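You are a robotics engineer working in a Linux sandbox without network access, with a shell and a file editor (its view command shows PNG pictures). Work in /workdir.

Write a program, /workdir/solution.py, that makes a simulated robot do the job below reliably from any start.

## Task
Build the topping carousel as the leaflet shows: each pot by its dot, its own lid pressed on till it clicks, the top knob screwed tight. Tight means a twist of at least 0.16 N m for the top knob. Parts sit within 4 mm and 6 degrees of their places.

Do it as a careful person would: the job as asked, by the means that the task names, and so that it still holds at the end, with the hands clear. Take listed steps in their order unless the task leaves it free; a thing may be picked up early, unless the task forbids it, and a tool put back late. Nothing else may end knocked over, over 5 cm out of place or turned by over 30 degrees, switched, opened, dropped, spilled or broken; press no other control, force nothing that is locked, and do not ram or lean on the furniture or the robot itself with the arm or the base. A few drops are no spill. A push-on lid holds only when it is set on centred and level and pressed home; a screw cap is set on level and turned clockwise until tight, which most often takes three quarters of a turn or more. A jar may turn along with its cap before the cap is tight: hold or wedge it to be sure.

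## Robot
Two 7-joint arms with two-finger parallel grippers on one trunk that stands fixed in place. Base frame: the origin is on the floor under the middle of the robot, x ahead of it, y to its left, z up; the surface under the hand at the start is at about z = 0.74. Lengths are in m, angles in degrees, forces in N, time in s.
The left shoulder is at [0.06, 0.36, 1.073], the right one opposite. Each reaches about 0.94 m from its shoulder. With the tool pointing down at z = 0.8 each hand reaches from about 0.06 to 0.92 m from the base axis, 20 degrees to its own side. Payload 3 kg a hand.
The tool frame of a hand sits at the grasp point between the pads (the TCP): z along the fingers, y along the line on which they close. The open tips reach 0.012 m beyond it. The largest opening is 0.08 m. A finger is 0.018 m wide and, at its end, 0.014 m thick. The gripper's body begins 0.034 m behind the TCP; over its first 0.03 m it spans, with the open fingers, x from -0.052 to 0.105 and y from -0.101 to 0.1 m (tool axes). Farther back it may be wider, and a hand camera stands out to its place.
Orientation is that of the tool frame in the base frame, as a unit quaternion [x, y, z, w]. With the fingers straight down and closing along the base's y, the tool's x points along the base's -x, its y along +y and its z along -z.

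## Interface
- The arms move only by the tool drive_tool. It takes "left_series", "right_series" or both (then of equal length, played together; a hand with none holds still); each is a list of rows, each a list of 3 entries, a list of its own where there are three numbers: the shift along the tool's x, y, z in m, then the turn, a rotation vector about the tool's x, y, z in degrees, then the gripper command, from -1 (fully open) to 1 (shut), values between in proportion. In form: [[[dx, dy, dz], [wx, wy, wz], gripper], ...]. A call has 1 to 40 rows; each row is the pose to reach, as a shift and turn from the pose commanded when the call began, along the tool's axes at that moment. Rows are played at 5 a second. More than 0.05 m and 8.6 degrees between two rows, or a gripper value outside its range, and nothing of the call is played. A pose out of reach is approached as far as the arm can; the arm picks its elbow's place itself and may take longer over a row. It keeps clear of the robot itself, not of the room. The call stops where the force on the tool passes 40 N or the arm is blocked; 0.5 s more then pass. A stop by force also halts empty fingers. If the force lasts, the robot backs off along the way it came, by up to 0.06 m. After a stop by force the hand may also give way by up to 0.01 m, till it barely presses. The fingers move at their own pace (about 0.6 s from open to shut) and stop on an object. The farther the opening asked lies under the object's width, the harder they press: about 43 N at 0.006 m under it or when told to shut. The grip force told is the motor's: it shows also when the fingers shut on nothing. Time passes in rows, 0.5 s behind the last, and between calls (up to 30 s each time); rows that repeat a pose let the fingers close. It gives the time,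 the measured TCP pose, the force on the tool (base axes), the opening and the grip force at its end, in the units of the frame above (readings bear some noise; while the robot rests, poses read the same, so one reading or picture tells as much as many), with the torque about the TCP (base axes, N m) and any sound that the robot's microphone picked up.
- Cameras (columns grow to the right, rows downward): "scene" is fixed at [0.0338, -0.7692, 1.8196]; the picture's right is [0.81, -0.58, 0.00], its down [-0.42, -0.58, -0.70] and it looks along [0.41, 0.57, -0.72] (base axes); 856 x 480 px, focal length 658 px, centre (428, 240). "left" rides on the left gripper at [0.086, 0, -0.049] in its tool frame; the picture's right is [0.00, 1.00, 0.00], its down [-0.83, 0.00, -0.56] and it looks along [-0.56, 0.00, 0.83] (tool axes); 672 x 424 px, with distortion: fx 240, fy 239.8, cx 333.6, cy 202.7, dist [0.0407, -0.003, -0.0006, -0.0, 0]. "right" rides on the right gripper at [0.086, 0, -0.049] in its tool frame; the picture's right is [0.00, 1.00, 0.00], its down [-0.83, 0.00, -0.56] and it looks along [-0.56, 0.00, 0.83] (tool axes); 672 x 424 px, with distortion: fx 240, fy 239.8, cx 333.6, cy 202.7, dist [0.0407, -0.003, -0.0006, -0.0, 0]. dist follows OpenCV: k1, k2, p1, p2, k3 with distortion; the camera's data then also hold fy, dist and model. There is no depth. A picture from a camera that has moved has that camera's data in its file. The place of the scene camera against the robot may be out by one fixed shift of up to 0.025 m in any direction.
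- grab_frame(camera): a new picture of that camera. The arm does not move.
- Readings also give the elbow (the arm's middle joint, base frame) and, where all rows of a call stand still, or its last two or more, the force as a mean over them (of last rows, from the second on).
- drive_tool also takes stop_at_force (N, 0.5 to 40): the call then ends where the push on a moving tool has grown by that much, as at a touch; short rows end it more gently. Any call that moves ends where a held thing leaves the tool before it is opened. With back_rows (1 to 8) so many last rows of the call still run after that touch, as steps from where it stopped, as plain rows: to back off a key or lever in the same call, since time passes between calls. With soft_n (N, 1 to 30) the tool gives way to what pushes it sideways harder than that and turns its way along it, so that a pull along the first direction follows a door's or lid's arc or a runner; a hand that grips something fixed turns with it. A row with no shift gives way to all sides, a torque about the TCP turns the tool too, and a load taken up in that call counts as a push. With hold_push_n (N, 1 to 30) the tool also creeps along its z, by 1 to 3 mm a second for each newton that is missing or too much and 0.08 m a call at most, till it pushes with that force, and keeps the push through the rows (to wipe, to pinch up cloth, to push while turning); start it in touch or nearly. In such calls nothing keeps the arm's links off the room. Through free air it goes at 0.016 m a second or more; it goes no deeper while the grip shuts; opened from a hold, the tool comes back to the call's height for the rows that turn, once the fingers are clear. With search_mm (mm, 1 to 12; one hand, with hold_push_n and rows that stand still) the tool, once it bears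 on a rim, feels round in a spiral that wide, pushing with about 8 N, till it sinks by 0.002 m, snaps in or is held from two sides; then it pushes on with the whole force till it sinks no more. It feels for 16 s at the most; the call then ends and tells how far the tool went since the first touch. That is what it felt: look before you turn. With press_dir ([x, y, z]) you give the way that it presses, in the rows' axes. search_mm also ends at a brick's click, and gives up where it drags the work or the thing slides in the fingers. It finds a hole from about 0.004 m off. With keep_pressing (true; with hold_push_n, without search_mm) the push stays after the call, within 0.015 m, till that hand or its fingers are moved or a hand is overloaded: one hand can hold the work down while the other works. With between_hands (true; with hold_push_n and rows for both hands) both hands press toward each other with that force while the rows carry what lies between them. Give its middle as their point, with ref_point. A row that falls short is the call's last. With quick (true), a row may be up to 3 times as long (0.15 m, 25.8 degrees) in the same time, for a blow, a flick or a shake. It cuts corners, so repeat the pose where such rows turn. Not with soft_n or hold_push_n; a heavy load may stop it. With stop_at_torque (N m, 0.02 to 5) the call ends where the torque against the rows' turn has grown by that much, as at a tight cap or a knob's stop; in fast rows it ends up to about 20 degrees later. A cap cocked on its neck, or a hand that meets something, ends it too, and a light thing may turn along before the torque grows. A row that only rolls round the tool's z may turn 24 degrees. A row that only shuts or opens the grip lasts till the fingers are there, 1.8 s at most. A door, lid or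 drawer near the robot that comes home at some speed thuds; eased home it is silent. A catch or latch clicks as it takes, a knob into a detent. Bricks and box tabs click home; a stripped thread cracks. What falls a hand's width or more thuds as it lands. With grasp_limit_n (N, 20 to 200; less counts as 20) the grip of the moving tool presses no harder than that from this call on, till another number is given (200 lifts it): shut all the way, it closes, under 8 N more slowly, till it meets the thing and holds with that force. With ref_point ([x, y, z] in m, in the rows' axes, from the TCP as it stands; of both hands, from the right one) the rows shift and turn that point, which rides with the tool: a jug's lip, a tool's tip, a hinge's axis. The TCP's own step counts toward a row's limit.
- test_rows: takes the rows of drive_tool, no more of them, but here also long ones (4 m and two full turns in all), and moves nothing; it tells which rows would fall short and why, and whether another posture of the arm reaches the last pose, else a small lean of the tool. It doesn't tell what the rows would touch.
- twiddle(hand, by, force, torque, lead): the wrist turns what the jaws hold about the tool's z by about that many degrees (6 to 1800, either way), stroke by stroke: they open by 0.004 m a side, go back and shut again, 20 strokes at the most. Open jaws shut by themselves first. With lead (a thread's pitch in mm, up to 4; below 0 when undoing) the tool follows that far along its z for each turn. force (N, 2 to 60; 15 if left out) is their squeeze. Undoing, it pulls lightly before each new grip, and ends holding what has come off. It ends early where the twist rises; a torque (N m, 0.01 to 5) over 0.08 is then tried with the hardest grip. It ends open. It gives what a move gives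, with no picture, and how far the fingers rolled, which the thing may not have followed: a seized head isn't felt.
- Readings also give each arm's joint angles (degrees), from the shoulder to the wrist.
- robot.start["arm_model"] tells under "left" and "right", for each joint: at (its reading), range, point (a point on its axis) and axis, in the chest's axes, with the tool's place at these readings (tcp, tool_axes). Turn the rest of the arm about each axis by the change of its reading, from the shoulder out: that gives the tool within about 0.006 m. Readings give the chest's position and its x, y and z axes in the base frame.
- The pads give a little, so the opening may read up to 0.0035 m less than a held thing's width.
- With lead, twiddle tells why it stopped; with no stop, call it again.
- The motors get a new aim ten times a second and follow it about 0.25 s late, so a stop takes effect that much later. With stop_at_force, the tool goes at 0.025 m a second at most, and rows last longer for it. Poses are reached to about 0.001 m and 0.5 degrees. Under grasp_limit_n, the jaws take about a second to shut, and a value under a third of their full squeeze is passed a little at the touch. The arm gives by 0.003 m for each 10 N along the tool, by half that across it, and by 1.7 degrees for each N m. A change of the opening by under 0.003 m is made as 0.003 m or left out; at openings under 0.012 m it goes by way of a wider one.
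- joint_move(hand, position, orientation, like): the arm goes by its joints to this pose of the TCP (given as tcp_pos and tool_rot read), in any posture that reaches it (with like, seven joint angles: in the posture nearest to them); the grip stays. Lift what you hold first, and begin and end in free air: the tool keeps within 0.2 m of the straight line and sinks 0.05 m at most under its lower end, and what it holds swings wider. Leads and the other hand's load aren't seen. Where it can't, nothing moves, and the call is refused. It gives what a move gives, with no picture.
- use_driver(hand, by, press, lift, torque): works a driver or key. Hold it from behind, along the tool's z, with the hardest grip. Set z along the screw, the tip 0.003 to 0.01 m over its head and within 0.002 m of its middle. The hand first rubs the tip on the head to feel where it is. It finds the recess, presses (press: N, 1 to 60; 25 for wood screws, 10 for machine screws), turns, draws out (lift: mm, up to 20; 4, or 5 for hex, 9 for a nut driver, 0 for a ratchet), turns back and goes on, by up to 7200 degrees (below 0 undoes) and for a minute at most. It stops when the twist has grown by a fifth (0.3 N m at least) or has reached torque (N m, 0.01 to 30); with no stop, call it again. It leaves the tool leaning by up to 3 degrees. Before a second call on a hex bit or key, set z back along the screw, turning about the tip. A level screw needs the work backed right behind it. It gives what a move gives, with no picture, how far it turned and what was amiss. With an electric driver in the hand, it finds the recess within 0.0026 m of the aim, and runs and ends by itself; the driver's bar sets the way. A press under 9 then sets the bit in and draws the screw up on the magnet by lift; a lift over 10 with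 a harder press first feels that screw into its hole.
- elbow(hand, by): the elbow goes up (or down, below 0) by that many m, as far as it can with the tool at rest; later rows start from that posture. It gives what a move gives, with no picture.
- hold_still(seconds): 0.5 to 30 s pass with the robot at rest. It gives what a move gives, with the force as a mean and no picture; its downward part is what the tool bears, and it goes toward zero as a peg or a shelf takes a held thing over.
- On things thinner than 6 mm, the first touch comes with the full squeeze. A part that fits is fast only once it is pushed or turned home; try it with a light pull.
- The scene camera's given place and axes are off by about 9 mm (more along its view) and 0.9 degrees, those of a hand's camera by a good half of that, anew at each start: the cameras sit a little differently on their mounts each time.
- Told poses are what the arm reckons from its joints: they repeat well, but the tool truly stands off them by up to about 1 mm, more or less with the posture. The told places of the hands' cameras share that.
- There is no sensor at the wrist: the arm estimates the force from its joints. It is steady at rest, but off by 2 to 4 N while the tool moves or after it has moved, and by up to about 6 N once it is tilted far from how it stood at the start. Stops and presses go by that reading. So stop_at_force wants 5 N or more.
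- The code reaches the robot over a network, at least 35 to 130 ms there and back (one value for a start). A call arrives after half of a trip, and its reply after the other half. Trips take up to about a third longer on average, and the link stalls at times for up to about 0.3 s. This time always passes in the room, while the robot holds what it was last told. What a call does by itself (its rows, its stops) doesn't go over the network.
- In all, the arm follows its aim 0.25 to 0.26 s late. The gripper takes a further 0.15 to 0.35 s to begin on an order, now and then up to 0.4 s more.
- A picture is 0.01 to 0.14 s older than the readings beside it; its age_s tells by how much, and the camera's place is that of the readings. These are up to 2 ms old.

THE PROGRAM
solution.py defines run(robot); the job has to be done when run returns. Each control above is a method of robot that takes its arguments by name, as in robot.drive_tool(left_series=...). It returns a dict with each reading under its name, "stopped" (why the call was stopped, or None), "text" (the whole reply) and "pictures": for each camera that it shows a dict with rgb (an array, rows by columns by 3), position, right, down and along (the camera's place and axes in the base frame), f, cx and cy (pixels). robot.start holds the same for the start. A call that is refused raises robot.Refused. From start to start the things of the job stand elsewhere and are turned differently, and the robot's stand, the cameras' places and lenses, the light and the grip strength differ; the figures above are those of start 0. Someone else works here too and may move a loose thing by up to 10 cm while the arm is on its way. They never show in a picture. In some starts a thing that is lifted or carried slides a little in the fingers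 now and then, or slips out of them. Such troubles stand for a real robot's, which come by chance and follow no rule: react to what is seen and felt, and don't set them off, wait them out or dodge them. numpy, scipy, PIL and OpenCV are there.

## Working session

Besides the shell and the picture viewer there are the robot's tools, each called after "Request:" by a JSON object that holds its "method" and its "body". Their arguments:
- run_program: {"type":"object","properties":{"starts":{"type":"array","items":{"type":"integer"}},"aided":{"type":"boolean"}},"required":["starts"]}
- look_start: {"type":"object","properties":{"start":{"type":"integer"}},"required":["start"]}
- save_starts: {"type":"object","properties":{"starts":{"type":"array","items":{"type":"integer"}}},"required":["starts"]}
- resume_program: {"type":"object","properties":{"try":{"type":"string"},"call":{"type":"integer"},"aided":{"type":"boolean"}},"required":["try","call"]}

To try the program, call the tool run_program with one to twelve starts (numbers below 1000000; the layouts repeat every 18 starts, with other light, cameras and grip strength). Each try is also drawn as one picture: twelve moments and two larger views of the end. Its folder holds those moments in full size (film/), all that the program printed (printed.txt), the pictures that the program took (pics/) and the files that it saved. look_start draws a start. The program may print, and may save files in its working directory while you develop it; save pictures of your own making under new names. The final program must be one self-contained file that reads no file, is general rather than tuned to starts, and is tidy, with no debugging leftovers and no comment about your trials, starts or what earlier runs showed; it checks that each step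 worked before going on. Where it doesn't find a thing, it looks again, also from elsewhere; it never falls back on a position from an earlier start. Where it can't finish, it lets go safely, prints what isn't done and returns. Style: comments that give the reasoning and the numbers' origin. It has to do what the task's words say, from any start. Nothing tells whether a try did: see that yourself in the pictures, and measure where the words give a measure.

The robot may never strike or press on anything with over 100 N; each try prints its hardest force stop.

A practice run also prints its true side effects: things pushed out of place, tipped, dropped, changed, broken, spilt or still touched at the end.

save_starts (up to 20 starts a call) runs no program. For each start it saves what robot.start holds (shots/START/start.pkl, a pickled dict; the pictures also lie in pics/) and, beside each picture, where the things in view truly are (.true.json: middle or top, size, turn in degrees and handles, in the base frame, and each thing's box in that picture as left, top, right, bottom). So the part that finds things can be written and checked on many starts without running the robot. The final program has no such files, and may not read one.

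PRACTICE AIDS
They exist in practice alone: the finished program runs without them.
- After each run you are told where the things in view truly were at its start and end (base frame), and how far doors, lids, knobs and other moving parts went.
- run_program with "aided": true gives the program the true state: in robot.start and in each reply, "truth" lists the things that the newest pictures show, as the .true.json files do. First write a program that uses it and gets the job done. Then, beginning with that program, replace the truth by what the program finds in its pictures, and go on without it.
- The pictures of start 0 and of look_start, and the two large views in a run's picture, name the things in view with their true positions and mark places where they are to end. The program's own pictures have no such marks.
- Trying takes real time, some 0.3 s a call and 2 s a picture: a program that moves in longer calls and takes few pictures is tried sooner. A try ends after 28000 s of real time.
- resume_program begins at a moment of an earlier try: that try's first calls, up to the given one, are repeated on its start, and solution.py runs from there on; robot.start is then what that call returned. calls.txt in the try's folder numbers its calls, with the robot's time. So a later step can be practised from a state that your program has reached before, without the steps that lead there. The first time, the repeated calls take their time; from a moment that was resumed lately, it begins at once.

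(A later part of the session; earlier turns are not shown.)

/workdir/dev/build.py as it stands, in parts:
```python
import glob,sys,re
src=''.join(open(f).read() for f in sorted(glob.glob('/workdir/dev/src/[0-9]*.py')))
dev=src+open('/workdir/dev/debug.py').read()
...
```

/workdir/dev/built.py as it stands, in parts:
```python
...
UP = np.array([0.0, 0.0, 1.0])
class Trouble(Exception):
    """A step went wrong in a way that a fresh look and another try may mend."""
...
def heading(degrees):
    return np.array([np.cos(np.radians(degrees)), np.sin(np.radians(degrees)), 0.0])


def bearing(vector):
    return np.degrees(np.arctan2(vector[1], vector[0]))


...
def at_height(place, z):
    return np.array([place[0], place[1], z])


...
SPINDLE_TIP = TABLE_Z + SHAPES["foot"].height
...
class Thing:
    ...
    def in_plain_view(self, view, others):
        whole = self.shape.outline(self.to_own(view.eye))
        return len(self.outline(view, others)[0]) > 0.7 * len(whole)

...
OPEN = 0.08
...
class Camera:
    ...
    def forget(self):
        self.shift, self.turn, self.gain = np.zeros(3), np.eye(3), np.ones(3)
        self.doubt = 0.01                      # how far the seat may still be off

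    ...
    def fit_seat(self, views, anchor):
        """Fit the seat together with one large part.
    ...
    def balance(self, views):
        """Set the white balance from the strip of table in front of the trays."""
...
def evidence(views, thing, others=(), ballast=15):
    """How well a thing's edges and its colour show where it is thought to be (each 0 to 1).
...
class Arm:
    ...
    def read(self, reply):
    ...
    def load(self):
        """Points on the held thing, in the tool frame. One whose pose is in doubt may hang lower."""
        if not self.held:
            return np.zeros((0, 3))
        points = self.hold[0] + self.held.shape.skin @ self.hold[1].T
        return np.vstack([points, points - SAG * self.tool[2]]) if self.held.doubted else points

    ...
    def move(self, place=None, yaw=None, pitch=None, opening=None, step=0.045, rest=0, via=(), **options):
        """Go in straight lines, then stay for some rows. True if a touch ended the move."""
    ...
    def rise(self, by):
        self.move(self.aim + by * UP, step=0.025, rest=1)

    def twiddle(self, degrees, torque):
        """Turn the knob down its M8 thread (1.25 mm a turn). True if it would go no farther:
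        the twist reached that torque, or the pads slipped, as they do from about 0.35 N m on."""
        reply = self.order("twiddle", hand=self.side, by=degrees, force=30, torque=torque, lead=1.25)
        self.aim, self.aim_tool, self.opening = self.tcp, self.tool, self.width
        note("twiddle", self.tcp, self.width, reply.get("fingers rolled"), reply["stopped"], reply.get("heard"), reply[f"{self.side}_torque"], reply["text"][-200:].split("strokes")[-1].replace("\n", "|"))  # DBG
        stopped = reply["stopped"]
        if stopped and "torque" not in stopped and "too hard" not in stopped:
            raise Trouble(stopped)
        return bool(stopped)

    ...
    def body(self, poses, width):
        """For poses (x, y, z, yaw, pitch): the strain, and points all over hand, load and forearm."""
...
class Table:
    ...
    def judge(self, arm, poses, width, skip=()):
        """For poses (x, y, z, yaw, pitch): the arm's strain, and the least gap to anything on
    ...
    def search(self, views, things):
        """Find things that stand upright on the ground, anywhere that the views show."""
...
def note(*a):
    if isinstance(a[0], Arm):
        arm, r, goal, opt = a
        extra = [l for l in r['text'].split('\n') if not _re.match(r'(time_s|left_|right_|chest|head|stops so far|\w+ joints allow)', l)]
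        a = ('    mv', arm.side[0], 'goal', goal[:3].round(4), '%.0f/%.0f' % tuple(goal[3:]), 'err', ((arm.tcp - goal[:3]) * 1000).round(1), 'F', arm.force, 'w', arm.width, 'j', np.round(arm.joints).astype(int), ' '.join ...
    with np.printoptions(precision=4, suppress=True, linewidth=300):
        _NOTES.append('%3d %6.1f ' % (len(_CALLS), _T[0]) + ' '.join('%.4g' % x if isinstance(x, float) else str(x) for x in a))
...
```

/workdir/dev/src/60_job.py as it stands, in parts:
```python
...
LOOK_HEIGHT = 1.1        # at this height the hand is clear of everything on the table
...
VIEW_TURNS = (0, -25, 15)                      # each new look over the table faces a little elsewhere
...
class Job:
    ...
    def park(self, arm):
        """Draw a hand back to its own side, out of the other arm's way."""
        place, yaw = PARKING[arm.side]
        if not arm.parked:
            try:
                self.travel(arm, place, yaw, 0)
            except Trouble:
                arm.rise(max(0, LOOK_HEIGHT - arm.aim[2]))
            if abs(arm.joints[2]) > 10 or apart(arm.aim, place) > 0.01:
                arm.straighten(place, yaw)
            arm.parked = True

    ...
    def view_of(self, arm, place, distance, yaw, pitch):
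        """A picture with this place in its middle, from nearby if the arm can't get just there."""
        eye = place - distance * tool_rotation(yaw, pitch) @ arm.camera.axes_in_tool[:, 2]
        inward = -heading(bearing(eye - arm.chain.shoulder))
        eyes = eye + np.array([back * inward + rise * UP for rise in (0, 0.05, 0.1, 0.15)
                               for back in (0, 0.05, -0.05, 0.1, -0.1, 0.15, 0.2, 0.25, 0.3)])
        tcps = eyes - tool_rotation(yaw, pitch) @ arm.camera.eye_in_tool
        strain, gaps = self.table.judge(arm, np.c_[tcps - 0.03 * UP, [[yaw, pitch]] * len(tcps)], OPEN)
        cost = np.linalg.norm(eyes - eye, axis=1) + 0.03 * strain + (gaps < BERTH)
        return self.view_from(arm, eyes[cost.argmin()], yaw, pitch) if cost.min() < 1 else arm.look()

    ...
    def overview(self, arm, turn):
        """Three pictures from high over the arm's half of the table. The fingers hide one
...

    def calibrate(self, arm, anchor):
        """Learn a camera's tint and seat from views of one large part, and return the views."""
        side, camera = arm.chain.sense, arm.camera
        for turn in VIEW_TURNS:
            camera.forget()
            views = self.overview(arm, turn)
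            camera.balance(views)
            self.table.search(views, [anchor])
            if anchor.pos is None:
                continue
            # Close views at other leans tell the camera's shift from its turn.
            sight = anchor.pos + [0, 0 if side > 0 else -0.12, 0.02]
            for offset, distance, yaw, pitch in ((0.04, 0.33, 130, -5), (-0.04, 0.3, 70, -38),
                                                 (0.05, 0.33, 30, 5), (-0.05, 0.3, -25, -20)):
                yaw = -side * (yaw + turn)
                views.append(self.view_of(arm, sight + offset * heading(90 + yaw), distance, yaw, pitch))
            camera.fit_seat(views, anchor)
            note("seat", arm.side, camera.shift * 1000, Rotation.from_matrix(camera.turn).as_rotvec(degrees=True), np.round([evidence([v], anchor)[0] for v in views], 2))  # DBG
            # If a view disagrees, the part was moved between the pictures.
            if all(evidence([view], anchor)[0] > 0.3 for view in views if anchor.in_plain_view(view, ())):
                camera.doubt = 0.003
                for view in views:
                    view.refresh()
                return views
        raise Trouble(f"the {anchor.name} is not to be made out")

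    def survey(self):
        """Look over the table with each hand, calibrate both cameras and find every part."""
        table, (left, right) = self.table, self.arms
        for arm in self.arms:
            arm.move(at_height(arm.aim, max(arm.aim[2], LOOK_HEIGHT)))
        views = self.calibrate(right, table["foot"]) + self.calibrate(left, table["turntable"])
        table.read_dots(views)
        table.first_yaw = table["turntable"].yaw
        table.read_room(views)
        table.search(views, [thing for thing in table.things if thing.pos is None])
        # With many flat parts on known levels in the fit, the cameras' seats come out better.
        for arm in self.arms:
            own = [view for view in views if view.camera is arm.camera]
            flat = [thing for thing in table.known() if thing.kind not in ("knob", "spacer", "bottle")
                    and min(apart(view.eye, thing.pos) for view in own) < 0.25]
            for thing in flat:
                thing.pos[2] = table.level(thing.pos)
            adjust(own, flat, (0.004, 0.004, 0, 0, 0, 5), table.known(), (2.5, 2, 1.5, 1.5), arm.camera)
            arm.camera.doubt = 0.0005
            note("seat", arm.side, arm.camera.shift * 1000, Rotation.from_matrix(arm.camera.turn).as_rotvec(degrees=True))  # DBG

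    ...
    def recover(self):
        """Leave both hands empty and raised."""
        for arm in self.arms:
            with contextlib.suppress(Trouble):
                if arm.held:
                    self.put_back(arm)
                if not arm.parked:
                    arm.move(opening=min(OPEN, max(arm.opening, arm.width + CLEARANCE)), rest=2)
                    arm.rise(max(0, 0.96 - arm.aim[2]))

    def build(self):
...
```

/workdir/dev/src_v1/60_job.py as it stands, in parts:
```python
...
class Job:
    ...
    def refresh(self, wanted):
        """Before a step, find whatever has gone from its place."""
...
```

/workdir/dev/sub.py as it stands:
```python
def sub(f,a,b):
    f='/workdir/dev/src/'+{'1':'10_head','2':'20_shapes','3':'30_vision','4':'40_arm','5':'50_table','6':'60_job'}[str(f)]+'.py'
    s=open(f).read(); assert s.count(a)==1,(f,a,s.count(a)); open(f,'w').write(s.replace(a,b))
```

Request:
{"method": "run_program", "body": {"starts": [69,70,71,72,73,74], "aided": true}}

```text
start 69: the program ran to its end; ended at 1005 s after 360 calls; force stops 0; side effects: none; picture: runs/043_start69/film.png
truly, at the start (base frame, m): marble foot middle [0.667, 0.174, 0.829], turned -95.0 degrees; bearing ring middle [0.816, 0.575, 0.75], turned -95.0 degrees; turntable middle [0.644, 0.45, 0.764], turned -95.0 degrees; salsa pot middle [0.653, -0.094, 0.765], turned -90.0 degrees; sour cream pot middle [0.805, -0.016, 0.765], turned -5.0 degrees; guacamole pot middle [0.571, -0.012, 0.765], turned -90.0 degrees; cheese dip pot middle [0.735, -0.094, 0.765], turned -90.0 degrees; pickled onion pot middle [0.653, -0.012, 0.765], turned -90.0 degrees; sweet corn pot middle [0.571, -0.094, 0.765], turned -90.0 degrees; spacer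 column middle [0.61, 0.744, 0.77], turned -32.0 degrees; bottle tier middle [0.809, 0.417, 0.759], turned -95.0 degrees; red sauce bottle middle [0.827, 0.107, 0.785], turned 145.0 degrees; green sauce bottle middle [0.43, -0.04, 0.785], turned -117.0 degrees; red lid middle [0.392, -0.18, 0.747], turned -145.0 degrees; white lid middle [0.653, -0.176, 0.751], turned -90.0 degrees; green lid middle [0.734, -0.267, 0.751], turned -87.0 degrees
truly, at the end (base frame, m): turntable middle [0.667, 0.175, 0.796], turned -97.0 degrees; sour cream pot middle [0.737, 0.123, 0.802], turned 4.0 degrees; guacamole pot middle [0.746, 0.208, 0.802], turned -93.0 degrees; pickled onion pot middle [0.597, 0.226, 0.802], turned -93.0 degrees; sweet corn pot middle [0.587, 0.142, 0.802], turned -43.0 degrees; bottle tier middle [0.667, 0.174, 0.89], turned -97.0 degrees; red sauce bottle middle [0.672, 0.229, 0.925], turned 145.0 degrees; green sauce bottle middle [0.66, 0.12, 0.925], turned -86.0 degrees; red lid middle [0.657, 0.089, 0.82], turned -105.0 degrees; white lid middle [0.737, 0.123, 0.82], turned -9.0 degrees; green lid middle [0.746, 0.208, 0.82], turned -115.0 degrees; orange lid middle [0.677, 0.26, 0.82], turned -50.0 degrees; purple lid middle [0.597, 0.226, 0.82], turned -90.0 degrees; yellow lid middle [0.587, 0.142, 0.82], turned -21.0 degrees; top knob middle [0.667, 0.174, 0.921], turned 106.0 degrees
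red pot: something has been moved
The carousel is built.

start 70: the program ran to its end; ended at 1047 s after 370 calls; force stops 0; side effects: none; picture: runs/043_start70/film.png
truly, at the start (base frame, m): marble foot middle [0.6, 0.233, 0.829], turned -4.0 degrees; bearing ring middle [0.778, 0.66, 0.75], turned -28.0 degrees; turntable middle [0.606, 0.508, 0.764], turned -90.0 degrees; salsa pot middle [0.603, -0.044, 0.765], turned -90.0 degrees; sour cream pot middle [0.685, 0.038, 0.765], turned -90.0 degrees; guacamole pot middle [0.404, 0.064, 0.761], turned 96.0 degrees; cheese dip pot middle [0.685, -0.044, 0.765], turned -90.0 degrees; pickled onion pot middle [0.611, 0.03, 0.765], turned 84.0 degrees; sweet corn pot middle [0.521, -0.044, 0.765], turned -90.0 degrees; spacer column middle [0.442, 0.766, 0.77], turned 29.0 degrees; bottle tier middle [0.773, 0.49, 0.759], turned -90.0 degrees; red sauce bottle middle [0.748, 0.146, 0.785], turned 89.0 degrees; green sauce bottle middle [0.902, 0.099, 0.785], turned -31.0 degrees; red lid middle [0.516, -0.335, 0.747], turned 36.0 degrees; white lid middle [0.603, -0.126, 0.751], turned -90.0 degrees; green lid middle [0.639, -0.317, 0.747], turned 29.0 degrees
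truly, at the end (base frame, m): turntable middle [0.6, 0.233, 0.796], turned -91.0 degrees; salsa pot middle [0.599, 0.147, 0.802], turned -91.0 degrees; sour cream pot middle [0.674, 0.19, 0.802], turned -92.0 degrees; guacamole pot middle [0.675, 0.277, 0.802], turned 95.0 degrees; cheese dip pot middle [0.6, 0.319, 0.802], turned -62.0 degrees; pickled onion pot middle [0.526, 0.277, 0.802], turned 14.0 degrees; sweet corn pot middle [0.525, 0.191, 0.802], turned -31.0 degrees; spacer column middle [0.599, 0.233, 0.846], turned 31.0 degrees; bottle tier middle [0.6, 0.233, 0.89], turned -91.0 degrees; red sauce bottle middle [0.6, 0.288, 0.925], turned 89.0 degrees; green sauce bottle middle [0.598, 0.179, 0.925], turned -1.0 degrees; red lid middle [0.599, 0.147, 0.82], turned 37.0 degrees; white lid middle [0.674, 0.19, 0.82], turned -89.0 degrees; green lid middle [0.675, 0.277, 0.82], turned 31.0 degrees; orange lid middle [0.6, 0.319, 0.82], turned -39.0 degrees; purple lid middle [0.526, 0.277, 0.82], turned -89.0 degrees
yellow lid: something has been moved
The carousel is built.

start 71: the program ran to its end; ended at 967 s after 339 calls; force stops 0; side effects: none; picture: runs/043_start71/film.png
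truly, at the start (base frame, m): marble foot middle [0.67, 0.288, 0.829], turned -76.0 degrees; bearing ring middle [0.816, 0.698, 0.75], turned -90.0 degrees; turntable middle [0.656, 0.558, 0.764], turned -90.0 degrees; salsa pot middle [0.653, 0.006, 0.765], turned -90.0 degrees; sour cream pot middle [0.735, 0.088, 0.765], turned -90.0 degrees; guacamole pot middle [0.571, 0.088, 0.765], turned -90.0 degrees; cheese dip pot middle [0.735, 0.006, 0.765], turned -90.0 degrees; pickled onion pot middle [0.653, 0.088, 0.765], turned -90.0 degrees; sweet corn pot middle [0.571, 0.006, 0.765], turned -90.0 degrees; spacer column middle [0.485, 0.477, 0.77], turned 123.0 degrees; bottle tier middle [0.823, 0.54, 0.759], turned -90.0 degrees; red sauce bottle middle [0.876, 0.171, 0.785], turned 123.0 degrees; green sauce bottle middle [0.604, -0.29, 0.785], turned 55.0 degrees; red lid middle [0.456, -0.224, 0.747], turned -27.0 degrees; white lid middle [0.653, -0.076, 0.751], turned -90.0 degrees; green lid middle [0.896, -0.204, 0.747], turned 71.0 degrees
truly, at the end (base frame, m): turntable middle [0.67, 0.288, 0.796], turned -96.0 degrees; sour cream pot middle [0.74, 0.238, 0.802], turned -95.0 degrees; guacamole pot middle [0.75, 0.323, 0.802], turned -97.0 degrees; pickled onion pot middle [0.601, 0.339, 0.802], turned -95.0 degrees; sweet corn pot middle [0.592, 0.254, 0.802], turned -95.0 degrees; bottle tier middle [0.67, 0.288, 0.89], turned -97.0 degrees; red sauce bottle middle [0.676, 0.343, 0.925], turned 22.0 degrees; green sauce bottle middle [0.664, 0.234, 0.925], turned 136.0 degrees; red lid middle [0.661, 0.202, 0.82], turned 22.0 degrees; white lid middle [0.74, 0.238, 0.82], turned -90.0 degrees; green lid middle [0.75, 0.323, 0.82], turned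 131.0 degrees; orange lid middle [0.68, 0.374, 0.82], turned -42.0 degrees; purple lid middle [0.601, 0.339, 0.82], turned -113.0 degrees; yellow lid middle [0.592, 0.254, 0.82], turned -73.0 degrees; top knob middle [0.67, 0.288, 0.921], turned -76.0 degrees
The carousel is built.

start 72: the program ran to its end; ended at 1004 s after 357 calls; force stops 0; side effects: none; picture: runs/043_start72/film.png
truly, at the start (base frame, m): marble foot middle [0.622, 0.129, 0.829], turned 70.0 degrees; bearing ring middle [0.766, 0.548, 0.75], turned -90.0 degrees; turntable middle [0.606, 0.408, 0.764], turned -90.0 degrees; salsa pot middle [0.603, -0.144, 0.765], turned -90.0 degrees; sour cream pot middle [0.747, -0.064, 0.765], turned 23.0 degrees; guacamole pot middle [0.521, -0.062, 0.765], turned -90.0 degrees; cheese dip pot middle [0.685, -0.144, 0.765], turned -90.0 degrees; pickled onion pot middle [0.602, -0.049, 0.765], turned 31.0 degrees; sweet corn pot middle [0.521, -0.144, 0.765], turned -90.0 degrees; spacer column middle [0.406, 0.632, 0.77], turned -39.0 degrees; bottle tier middle [0.773, 0.39, 0.759], turned -90.0 degrees; red sauce bottle middle [0.833, 0.039, 0.785], turned -138.0 degrees; green sauce bottle middle [0.934, -0.163, 0.785], turned -77.0 degrees; red lid middle [0.589, -0.446, 0.747], turned -128.0 degrees; white lid middle [0.603, -0.226, 0.751], turned -90.0 degrees; green lid middle [0.738, -0.401, 0.747], turned -67.0 degrees
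truly, at the end (base frame, m): marble foot middle [0.622, 0.129, 0.829], turned 70.0 degrees; turntable middle [0.622, 0.13, 0.796], turned -93.0 degrees; sour cream pot middle [0.694, 0.082, 0.802], turned 23.0 degrees; guacamole pot middle [0.699, 0.168, 0.802], turned -92.0 degrees; pickled onion pot middle [0.551, 0.177, 0.802], turned 103.0 degrees; sweet corn pot middle [0.545, 0.091, 0.802], turned -33.0 degrees; bottle tier middle [0.623, 0.129, 0.89], turned -93.0 degrees; red sauce bottle middle [0.626, 0.184, 0.925], turned -158.0 degrees; green sauce bottle middle [0.62, 0.076, 0.925], turned -12.0 degrees; red lid middle [0.617, 0.043, 0.82], turned -135.0 degrees; white lid middle [0.694, 0.082, 0.82], turned -87.0 degrees; green lid middle [0.699, 0.168, 0.82], turned -6.0 degrees; orange lid middle [0.627, 0.216, 0.82], turned -39.0 degrees; purple lid middle [0.551, 0.177, 0.82], turned -89.0 degrees; yellow lid middle [0.545, 0.091, 0.82], turned -112.0 degrees; top knob middle [0.622, 0.129, 0.921], turned -82.0 degrees
orange pot: it slipped out of the fingers
The carousel is built.

start 73: the program ran to its end; ended at 51 s after 23 calls; force stops 0; side effects: none; picture: runs/043_start73/film.png
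truly, at the start (base frame, m): marble foot middle [0.68, 0.301, 0.829], turned -93.0 degrees; bearing ring middle [0.658, 0.8, 0.746], turned 101.0 degrees; turntable middle [0.656, 0.558, 0.764], turned -90.0 degrees; salsa pot middle [0.653, 0.006, 0.765], turned -90.0 degrees; sour cream pot middle [0.735, 0.088, 0.765], turned -90.0 degrees; guacamole pot middle [0.571, 0.088, 0.765], turned -90.0 degrees; cheese dip pot middle [0.735, 0.006, 0.765], turned -90.0 degrees; pickled onion pot middle [0.642, 0.089, 0.765], turned -168.0 degrees; sweet corn pot middle [0.571, 0.006, 0.765], turned -90.0 degrees; spacer column middle [0.842, 0.797, 0.77], turned 137.0 degrees; bottle tier middle [0.823, 0.54, 0.759], turned -90.0 degrees; red sauce bottle middle [0.805, 0.065, 0.789], turned 134.0 degrees; green sauce bottle middle [0.619, -0.255, 0.785], turned 40.0 degrees; red lid middle [0.571, -0.158, 0.751], turned -90.0 degrees; white lid middle [0.653, -0.076, 0.751], turned -90.0 degrees; green lid middle [0.794, -0.251, 0.747], turned 154.0 degrees
truly, at the end (base frame, m): marble foot middle [0.68, 0.301, 0.829], turned -93.0 degrees; bearing ring middle [0.658, 0.8, 0.746], turned 101.0 degrees; turntable middle [0.656, 0.558, 0.764], turned -90.0 degrees; salsa pot middle [0.653, 0.006, 0.765], turned -90.0 degrees; sour cream pot middle [0.735, 0.088, 0.765], turned -90.0 degrees; guacamole pot middle [0.571, 0.088, 0.765], turned -90.0 degrees; cheese dip pot middle [0.735, 0.006, 0.765], turned -90.0 degrees; pickled onion pot middle [0.642, 0.089, 0.765], turned -168.0 degrees; sweet corn pot middle [0.571, 0.006, 0.765], turned -90.0 degrees; spacer column middle [0.842, 0.797, 0.77], turned 137.0 degrees; bottle tier middle [0.823, 0.54, 0.759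], turned -90.0 degrees; red sauce bottle middle [0.805, 0.065, 0.789], turned 134.0 degrees; green sauce bottle middle [0.619, -0.255, 0.785], turned 40.0 degrees; red lid middle [0.571, -0.158, 0.751], turned -90.0 degrees; white lid middle [0.653, -0.076, 0.751], turned -90.0 degrees; green lid middle [0.794, -0.251, 0.747], turned 154.0 degrees
a pose was out of reach
Not done: ring, turntable, yellow pot, purple pot, orange pot, green pot, white pot, red pot, yellow lid, purple lid, orange lid, green lid, white lid, red lid, spacer, tier, knob, green bottle, red bottle

start 74: the program ran to its end; ended at 1001 s after 344 calls; force stops 0; side effects: none; picture: runs/043_start74/film.png
truly, at the start (base frame, m): marble foot middle [0.647, 0.12, 0.829], turned -76.0 degrees; bearing ring middle [0.766, 0.662, 0.746], turned 144.0 degrees; turntable middle [0.606, 0.408, 0.764], turned -90.0 degrees; salsa pot middle [0.603, -0.144, 0.765], turned -90.0 degrees; sour cream pot middle [0.685, -0.062, 0.765], turned -90.0 degrees; guacamole pot middle [0.349, -0.011, 0.761], turned 93.0 degrees; cheese dip pot middle [0.685, -0.144, 0.765], turned -90.0 degrees; pickled onion pot middle [0.603, -0.062, 0.765], turned -90.0 degrees; sweet corn pot middle [0.521, -0.144, 0.765], turned -90.0 degrees; spacer column middle [0.33, 0.249, 0.77], turned 54.0 degrees; bottle tier middle [0.773, 0.39, 0.759], turned -90.0 degrees; red sauce bottle middle [0.855, 0.055, 0.785], turned 113.0 degrees; green sauce bottle middle [0.901, -0.032, 0.785], turned -45.0 degrees; red lid middle [0.446, -0.426, 0.747], turned -71.0 degrees; white lid middle [0.603, -0.226, 0.751], turned -90.0 degrees; green lid middle [0.743, -0.314, 0.751], turned -120.0 degrees
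truly, at the end (base frame, m): marble foot middle [0.647, 0.12, 0.829], turned -76.0 degrees; turntable middle [0.647, 0.12, 0.796], turned -93.0 degrees; salsa pot middle [0.643, 0.034, 0.802], turned -92.0 degrees; sour cream pot middle [0.72, 0.073, 0.802], turned -93.0 degrees; guacamole pot middle [0.725, 0.159, 0.802], turned 91.0 degrees; cheese dip pot middle [0.653, 0.206, 0.802], turned 79.0 degrees; pickled onion pot middle [0.575, 0.167, 0.802], turned -80.0 degrees; sweet corn pot middle [0.571, 0.082, 0.802], turned -34.0 degrees; spacer column middle [0.647, 0.12, 0.846], turned 53.0 degrees; bottle tier middle [0.647, 0.119, 0.89], turned -94.0 degrees; red sauce bottle middle [0.651, 0.174, 0.925], turned 93.0 degrees; green sauce bottle middle [0.643, 0.065, 0.925], turned -5.0 degrees; red lid middle [0.643, 0.034, 0.82], turned -71.0 degrees; white lid middle [0.72, 0.073, 0.82], turned -89.0 degrees; green lid middle [0.725, 0.159, 0.82], turned -37.0 degrees; orange lid middle [0.653, 0.206, 0.82], turned -37.0 degrees
The carousel is built.
```

```bash
cd /workdir; grep -v trial runs/043_start73/notes.txt | cut -c1-220; python3 - <<'E'
import pickle
s,c=pickle.load(open('/workdir/runs/043_start73/calls.pkl','rb'))
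for i in range(len(c)-4,len(c)): print(i+1,c[i][0],str(c[i][1])[:200],'\n   ',c[i][2].get('text','')[:700].replace('\n',' | '))
E
```

```text
  1    1.3     mv l goal [0.513  0.2604 1.1   ] -0/-0 err [ 0.1 -0.2  0.2] F [-0.1  0.8 -1. ] w 0.0801 j [  6 -16   6 131   2  64  11]  
  2    2.5     mv r goal [ 0.5352 -0.1817  1.1   ] 0/0 err [-0.6 -0.4 -0.2] F [-0.4 -1.  -0.6] w 0.0801 j [ 16  -8   4 124   1  64  20]  
  2    2.5 route left cost 0.49 top 1.150 low 1.107 aside 0.00 n 8
  3    5.6     mv l goal [0.33 0.47 1.15] 0/0 err [-0.2 -0.4 -0.2] F [0.3 1.1 0.4] w 0.0801 j [ -6 -51 -12 149 -10  82 -12]  
  4    6.9 straighten left [-22.7, -50.0, 0.4, 149.5, 0.2, 80.4, -22.5] 0
  4    6.9 route right cost 0.11 top 1.168 low 1.114 aside 0.06 n 6
  5    8.0     mv r goal [ 0.5351 -0.1818  1.1135] 0/0 err [0.1 0.2 0.2] F [-0.9  0.7  0.7] w 0.0801 j [ 16  -9   4 122   1  67  20]  
  6   10.6     mv r goal [ 0.573  -0.1298  1.1677] 0/-28 err [-0.1 -0.1  0.2] F [-1.6  0.3  0.2] w 0.0801 j [ 16  20   5  76   9 111  22]  
  7   10.6 route right cost 0.26 top 1.168 low 1.143 aside 0.05 n 14
  8   15.2     mv r goal [ 0.6248 -0.123   1.1406] 85/-25 err [ 0.  -0.   0.3] F [-3.4  0.2  1.3] w 0.0801 j [ 18  19  14  82 -24  94 -51]  
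  9   15.2 route right cost 0.22 top 1.141 low 1.118 aside 0.08 n 12
 10   19.3     mv r goal [ 0.6729 -0.0331  1.1159] 160/-30 err [ 0.5 -0.4  0.2] F [-2.   0.3  1. ] w 0.0801 j [  14   16   21   98  -38   54 -107]  
 11   19.3 found foot [0.6745 0.2966 0.7391] 2.453e-16 0.305
 11   19.3 route right cost 0.21 top 1.116 low 1.013 aside 0.09 n 7
 12   22.8     mv r goal [0.6953 0.0894 0.9921] 130/-5 err [-0.1 -0.4 -1. ] F [-2.9  0.6  0.9] w 0.0801 j [ 25  52  21  53 -22  77 -86]  
 13   22.8 route right cost 0.29 top 0.992 low 0.971 aside 0.00 n 11
 14   26.6     mv r goal [0.5386 0.0585 0.9682] 70/-38 err [0.2 0.3 0.1] F [-3.5 -0.2  0.2] w 0.0801 j [ 41  48   9  61 -20 107 -20]  
 15   26.6 route right cost 0.18 top 0.975 low 0.969 aside 0.08 n 10
 16   30.4     mv r goal [0.5461 0.1603 0.9747] 30/5 err [-0.1  0.4 -0.2] F [-1.5 -1.4  0.3] w 0.0801 j [40 32  9 89 -7 55 21]  
 17   30.4 route right cost 0.49 top 0.976 low 0.975 aside 0.06 n 10
 18   34.6     mv r goal [0.6446 0.1355 0.9758] -25/-20 err [-0.4 -1.2 -0.1] F [-2.3  0.5 -1.3] w 0.0801 j [34 67  7 26 11 97 62]  
 19   34.6 seat fits [0.75 0.75 0.75 0.75 0.48 0.42 0.39 0.35]
 19   34.6 seat right [-1.5464  4.712   3.1977] [ 0.0158 -0.4086 -0.3003] [0.66 0.52 0.61 0.68 0.   0.63 0.7 ]
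 19   34.6 route right cost 2.56 top 1.150 low 0.985 aside 0.00 n 20
 20   41.6     mv r goal [ 0.33 -0.55  1.15] -20/0 err [ 314.4  684.  -173.1] F [-1.6 -0.4 -0.4] w 0.0801 j [34 68  7 25 11 97 62]  right hand out of reach, approached as far as the arm can: row 1 (row 1: the arm is stre
 21   42.4     mv r goal [0.6444 0.134  1.1   ] -25/-20 err [  -2.5   -0.6 -111.8] F [-1.8 -0.3  0.6] w 0.0801 j [34 66  7 25 11 98 63]  right hand out of reach, approached as far as the arm can: row 1 (row 1: the arm is
 21   42.4 route right cost 2.55 top 1.150 low 0.997 aside 0.00 n 20
 22   49.1     mv r goal [ 0.33 -0.55  1.15] -20/0 err [ 1.4 -1.  -0.4] F [-3.6  0.3  0.6] w 0.0801 j [-11 -44 -18 144 -13  79  -2]  
 23   50.6 straighten right [-33.9, -42.1, -1.0, 145.0, -0.6, 77.1, -14.6] 0
 23   50.6 cpu 9.852
20 drive_tool {'right_series': [[[0.003133820001080345, -2.1430090382302083e-06, -0.008615143260351595], [-0.01258679694704139, -5.502198143705039e-15, -0.004578537446231135], -1.0], [[0.003133820001080345, -2.1430 
    time_s: 41.6 | left_tcp_pos: [0.3303, 0.4699, 1.1502] | left_tool_rot: [-0.001, 1.0, 0.001, 0.0] | left_contact_force: [0.7, 1.3, 0.2] | left_torque: [-0.3, 0.29, 0.02] | left_width: 0.0801 | left_grasp_force: 0.2 | left_joint angles: [-22.6, -49.9, 0.4, 149.5, 0.2, 80.4, -22.3] | left_elbow: [-0.114, 0.287, 1.34] | right_tcp_pos: [0.6444, 0.134, 0.9769] | right_tool_rot: [0.215, 0.961, 0.038, -0.169] | right_contact_force: [-1.6, -0.4, -0.4] | right_torque: [0.0, -0.1, 0.07] | right_width: 0.0801 | right_grasp_force: 0.0 | right_joint angles: [33.6, 67.5, 6.8, 24.8, 11.2, 97.2, 62.4] | right_elbow: [0.3241, -0.173, 1.1179] | right hand out of reach, approached as far as the arm can: row 1 (row 1: the arm is stretched; short
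21 drive_tool {'right_series': [[[0.008401401909075353, 9.01316427790477e-06, -0.02314218582427022], [0.019716428007022578, -1.2427884704184236e-15, 0.007157735105754925], -1.0], [[0.016802803818150743, 1.802632855 
    time_s: 42.4 | left_tcp_pos: [0.3302, 0.47, 1.1502] | left_tool_rot: [-0.001, 1.0, 0.001, 0.0] | left_contact_force: [-0.1, 0.4, 1.6] | left_torque: [-0.15, 0.23, 0.08] | left_width: 0.0801 | left_grasp_force: 0.0 | left_joint angles: [-22.6, -49.9, 0.4, 149.5, 0.2, 80.4, -22.3] | left_elbow: [-0.114, 0.287, 1.34] | right_tcp_pos: [0.6419, 0.1334, 0.9882] | right_tool_rot: [0.215, 0.961, 0.037, -0.169] | right_contact_force: [-1.8, -0.3, 0.6] | right_torque: [-0.1, -0.13, 0.07] | right_width: 0.0801 | right_grasp_force: 0.1 | right_joint angles: [33.6, 66.4, 6.9, 25.2, 11.3, 98.0, 62.7] | right_elbow: [0.323, -0.1732, 1.1239] | right hand out of reach, approached as far as the arm can: row 1 (row 1: the arm is stretched; sho
22 drive_tool {'right_series': [[[0.0029025083284879194, -1.325486299666373e-05, -0.008005869101588957], [-0.08384115052766004, 5.07323633822006e-15, -0.030396404761110565], -1.0], [[0.0029025083284879194, -1.32548 
    time_s: 49.1 | left_tcp_pos: [0.3302, 0.47, 1.1502] | left_tool_rot: [-0.001, 1.0, 0.001, 0.0] | left_contact_force: [-0.3, -0.1, 0.2] | left_mean force: [-0.32, -0.23, 0.26] | left_torque: [-0.1, 0.16, 0.08] | left_width: 0.0801 | left_grasp_force: 0.0 | left_joint angles: [-22.6, -49.9, 0.4, 149.5, 0.2, 80.4, -22.3] | left_elbow: [-0.114, 0.287, 1.34] | right_tcp_pos: [0.3314, -0.551, 1.1496] | right_tool_rot: [0.173, 0.985, 0.0, 0.0] | right_contact_force: [-3.6, 0.3, 0.6] | right_mean force: [-3.12, -0.53, 0.93] | right_torque: [-0.08, -0.4, 0.08] | right_width: 0.0801 | right_grasp_force: 0.1 | right_joint angles: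 [-11.3, -44.3, -18.4, 144.5, -13.0, 78.6, -2.2] | right_elbow: [-0.1071, -0.3531, 1.354] | right joints allow a
23 joint_move {'hand': 'right', 'position': [0.33, -0.55, 1.15], 'like': [-35.11452918257779, -42.06577970314239, 0.0, 145.06611742972638, 0.005945024762057302, 77.00298702730129, -15.119713553719588], 'orientation 
    time_s: 50.6 | left_tcp_pos: [0.3303, 0.47, 1.1502] | left_tool_rot: [-0.001, 1.0, 0.001, 0.0] | left_contact_force: [0.4, -0.6, 0.7] | left_torque: [-0.03, 0.22, 0.12] | left_width: 0.0801 | left_grasp_force: 0.0 | left_joint angles: [-22.6, -50.0, 0.4, 149.5, 0.2, 80.4, -22.3] | left_elbow: [-0.1139, 0.2869, 1.3391] | right_tcp_pos: [0.3301, -0.55, 1.1501] | right_tool_rot: [0.173, 0.985, 0.001, 0.0] | right_contact_force: [-2.5, -0.7, 2.0] | right_torque: [0.06, -0.15, -0.03] | right_width: 0.0801 | right_grasp_force: 0.1 | right_joint angles: [-33.9, -42.1, -1.0, 145.0, -0.6, 77.1, -14.6] | right_elbow: [-0.066, -0.2772, 1.3629] | chest position: [0.0, -0.0001, 1.0732] | chest axes: [[1.0, 0.0, -0.0001], [0.0, 1.0, 0.0], [
```

```bash
cd /workdir/dev; cat > /tmp/e.py <<'E'
import sys,re; sys.path.insert(0,'/workdir/dev')
from sub import sub
sub(4,'''    def twiddle(self, degrees, torque):
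''','''    def withdraw(self, z):
        """Raise the hand to at least z. An arm that is stretched too far for that draws in a little."""
        for _ in range(6):
            try:
                return self.rise(max(0, z - self.aim[2]))
            except Trouble:
                with contextlib.suppress(Trouble):
                    self.move(self.aim - 0.02 * heading(bearing(self.aim - self.chain.shoulder)))
        raise Trouble(f"the {self.side} hand could not be raised")

    def twiddle(self, degrees, torque):
''')
sub(6,'''                arm.rise(max(0, LOOK_HEIGHT - arm.aim[2]))
''','''                arm.withdraw(LOOK_HEIGHT)
''')
sub(6,'''                    arm.rise(max(0, 0.96 - arm.aim[2]))
''','''                    arm.withdraw(SPINDLE_TIP + 0.04)
''')
sub(6,'''            arm.move(at_height(arm.aim, max(arm.aim[2], LOOK_HEIGHT)))
''','''            arm.withdraw(LOOK_HEIGHT)
''')
sub(6,'''        strain, gaps = self.table.judge(arm, np.c_[tcps - 0.03 * UP, [[yaw, pitch]] * len(tcps)], OPEN)
''','''        # The hand needs room below it, and reach to spare for the climb with which it leaves.
        yaws, pitches = np.full(len(tcps), yaw), np.full(len(tcps), pitch)
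        gaps = self.table.judge(arm, np.c_[tcps - 0.03 * UP, yaws, pitches], OPEN)[1]
        strain = arm.body(np.c_[tcps + 0.03 * UP, yaws, pitches], OPEN)[0]
''')
s=open('/workdir/dev/src/60_job.py').read()
a=s.index('    def calibrate(self, arm, anchor):'); b=s.index('    def survey(self):')
sub(6,s[a:b],'''    def calibration_views(self, arm, anchor, turn):
        """Find one large part from above and set the camera's tint, then look at the part from
        nearby: close views at other leans tell the camera's shift from its turn."""
        side = arm.chain.sense
        views = self.overview(arm, turn)
        arm.camera.balance(views)
        self.table.search(views, [anchor])
        if anchor.pos is None:
            raise Trouble("it is nowhere to be seen")
        sight = anchor.pos + [0, 0 if side > 0 else -0.12, 0.02]
        for offset, distance, yaw, pitch in ((0.04, 0.33, 130, -5), (-0.04, 0.3, 70, -38),
                                             (0.05, 0.33, 30, 5), (-0.05, 0.3, -25, -20)):
            yaw = -side * (yaw + turn)
            views.append(self.view_of(arm, sight + offset * heading(90 + yaw), distance, yaw, pitch))
        return views

    def calibrate(self, arm, anchor):
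        """Learn a camera's tint and seat from views of one large part, and return the views."""
        camera = arm.camera
        for turn in VIEW_TURNS:
            camera.forget()
            try:
                views = self.calibration_views(arm, anchor, turn)
            except Trouble as trouble:
                print(f"{anchor.name}: {trouble}")
                continue
            camera.fit_seat(views, anchor)
            note("seat", arm.side, camera.shift * 1000, Rotation.from_matrix(camera.turn).as_rotvec(degrees=True), np.round([evidence([v], anchor)[0] for v in views], 2))  # DBG
            # If a view disagrees, the part was moved between the pictures.
            if all(evidence([view], anchor)[0] > 0.3 for view in views if anchor.in_plain_view(view, ())):
                camera.doubt = 0.003
                for view in views:
                    view.refresh()
                return views
        raise Trouble(f"the {anchor.name} is not to be made out")

''')
E
python3 /tmp/e.py; python3 build.py; grep -c "out of reach" ../runs/04[0-3]*/notes.txt | grep -v ":0"; grep -h "out of reach" ../runs/0{28,29,31,38,39,40,41,42,43}*/notes.txt | cut -c1-130 | head -40
```

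```text
2074 lines
../runs/043_start73/notes.txt:2
 42  104.1     mv l goal [0.6128 0.2357 0.9617] -120/-40 err [-162.6  354.8 -164.6] F [ 2.   0.3 -0.8] w 0.0522 j [  32   45  -49 
 42  104.1 TROUBLE ring a pose was out of reach
 20   41.6     mv r goal [ 0.33 -0.55  1.15] -20/0 err [ 314.4  684.  -173.1] F [-1.6 -0.4 -0.4] w 0.0801 j [34 68  7 25 11 97 62]
 21   42.4     mv r goal [0.6444 0.134  1.1   ] -25/-20 err [  -2.5   -0.6 -111.8] F [-1.8 -0.3  0.6] w 0.0801 j [34 66  7 25 11 9
```

```bash
cd /workdir/dev; awk 'length>108 && !/# DBG/ {print substr(FILENAME,5,1)":"$0}' src/*.py
```

```text
3:        return offset, normal, ramp(here[best] / faint_slope(colours.mean((1, 2))), 0.4, 1.4) * (merit[best] > 0)
4:        spare = np.minimum(angles - self.range[:, 0] - [8, 8, 0, 28, 8, 8, 8], self.range[:, 1] - angles - 8)
5:            return guide, guide.pos + side * TIER_WELL * heading(guide.yaw) + 0.003 * UP, guide.pos[2] + 0.014
5:        trays = [(middle, *forms[layer]) for middle, layer in floor.peaks(scores, 2, spacing=0.33, least=0.3)]
5:        return (np.hypot(own[..., 0], own[..., 1]) < radius) & (own[..., 2] > -0.003) & (own[..., 2] < thickness)
5:        cost = np.where(room > 0.01, np.linalg.norm(spots - wish, axis=1) - 3 * np.minimum(room, 0.08), np.inf)
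5:                align(near, trial, 0.039 if thing.colour == "black" else 0.018, self.known(), turns, step=0.003)
5:            clash = any(apart(other.pos, trial.pos) < 0.8 * (other.shape.profile[0, 0] + trial.shape.profile[0, 0])
6:NUDGES = ((0, 0, 0), (-1, 0, 0), (1, 0, 0), (0, 1, 0), (0, -1, 0), (-2, 0, 0), (-1.3, 1.3, 0), (-1.3, -1.3, 0), (2, 0, 0))
6:        across = bearing(goal - start) + 90 if apart(start, goal) > 0.15 else bearing(goal[:3] - arm.chain.shoulder)
6:                tolls = 1 + 40 * fall + 2 * (relief.at(poses) > TABLE_Z + 0.006) + 100 * (table.inland(poses) < 0.05)
6:            cost, lanes = cheapest_lanes(tolls.reshape(count, -1), max(apart(start, goal) / count, 0.01), 0.02)
6:        arm.move(place, yaw, pitch, opening, 0.035 if arm.held else 0.048, rest=1, via=[way[0], *way, way[-1]])
6:        for arm, pitch, shallow in itertools.product(self.arms, (LEAN_RANGE[1], 10, -5, -20, -32, -45), SHALLOWS):
6:            load = (thing.to_base(thing.shape.skin) - thing.grip_point(*grip[1:4])) @ tool_rotation(*grip[1:3])
6:                    options.append((total.min(), arm, tcps[total.argmin()], YAWS[total.argmin()], pitch, pull))
6:        self.travel(arm, thing.grip_point(*grip[1:4]) + HOVER * UP, grip.yaw, grip.pitch, thing.width + CLEARANCE)
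6:        self.came_from = [at_height(thing.pos, table.level(thing.pos))] * bool(thing.plumb and thing.pos[2] < TABLE_Z + 0.01)
6:        align([view], thing, 0.0045, (), range(-spin, spin + 1, 2), np.arange(-0.018, 0.004, 0.0015), 0.0015)
6:            arm.move(arm.aim + about_z(turn) @ lever - lever + 0.002 * UP, step=0.002, rest=1, stop_at_force=8)
6:            arm.move(at_height(arm.aim, seat[2] + knob.shape.grip[0]), pitch=0, step=0.003, stop_at_force=10)
6:        if table.confirm([view], thing, 0.0015, slack, lifts=np.arange(0, 0.012, 0.002)) and table.seated(thing):
```

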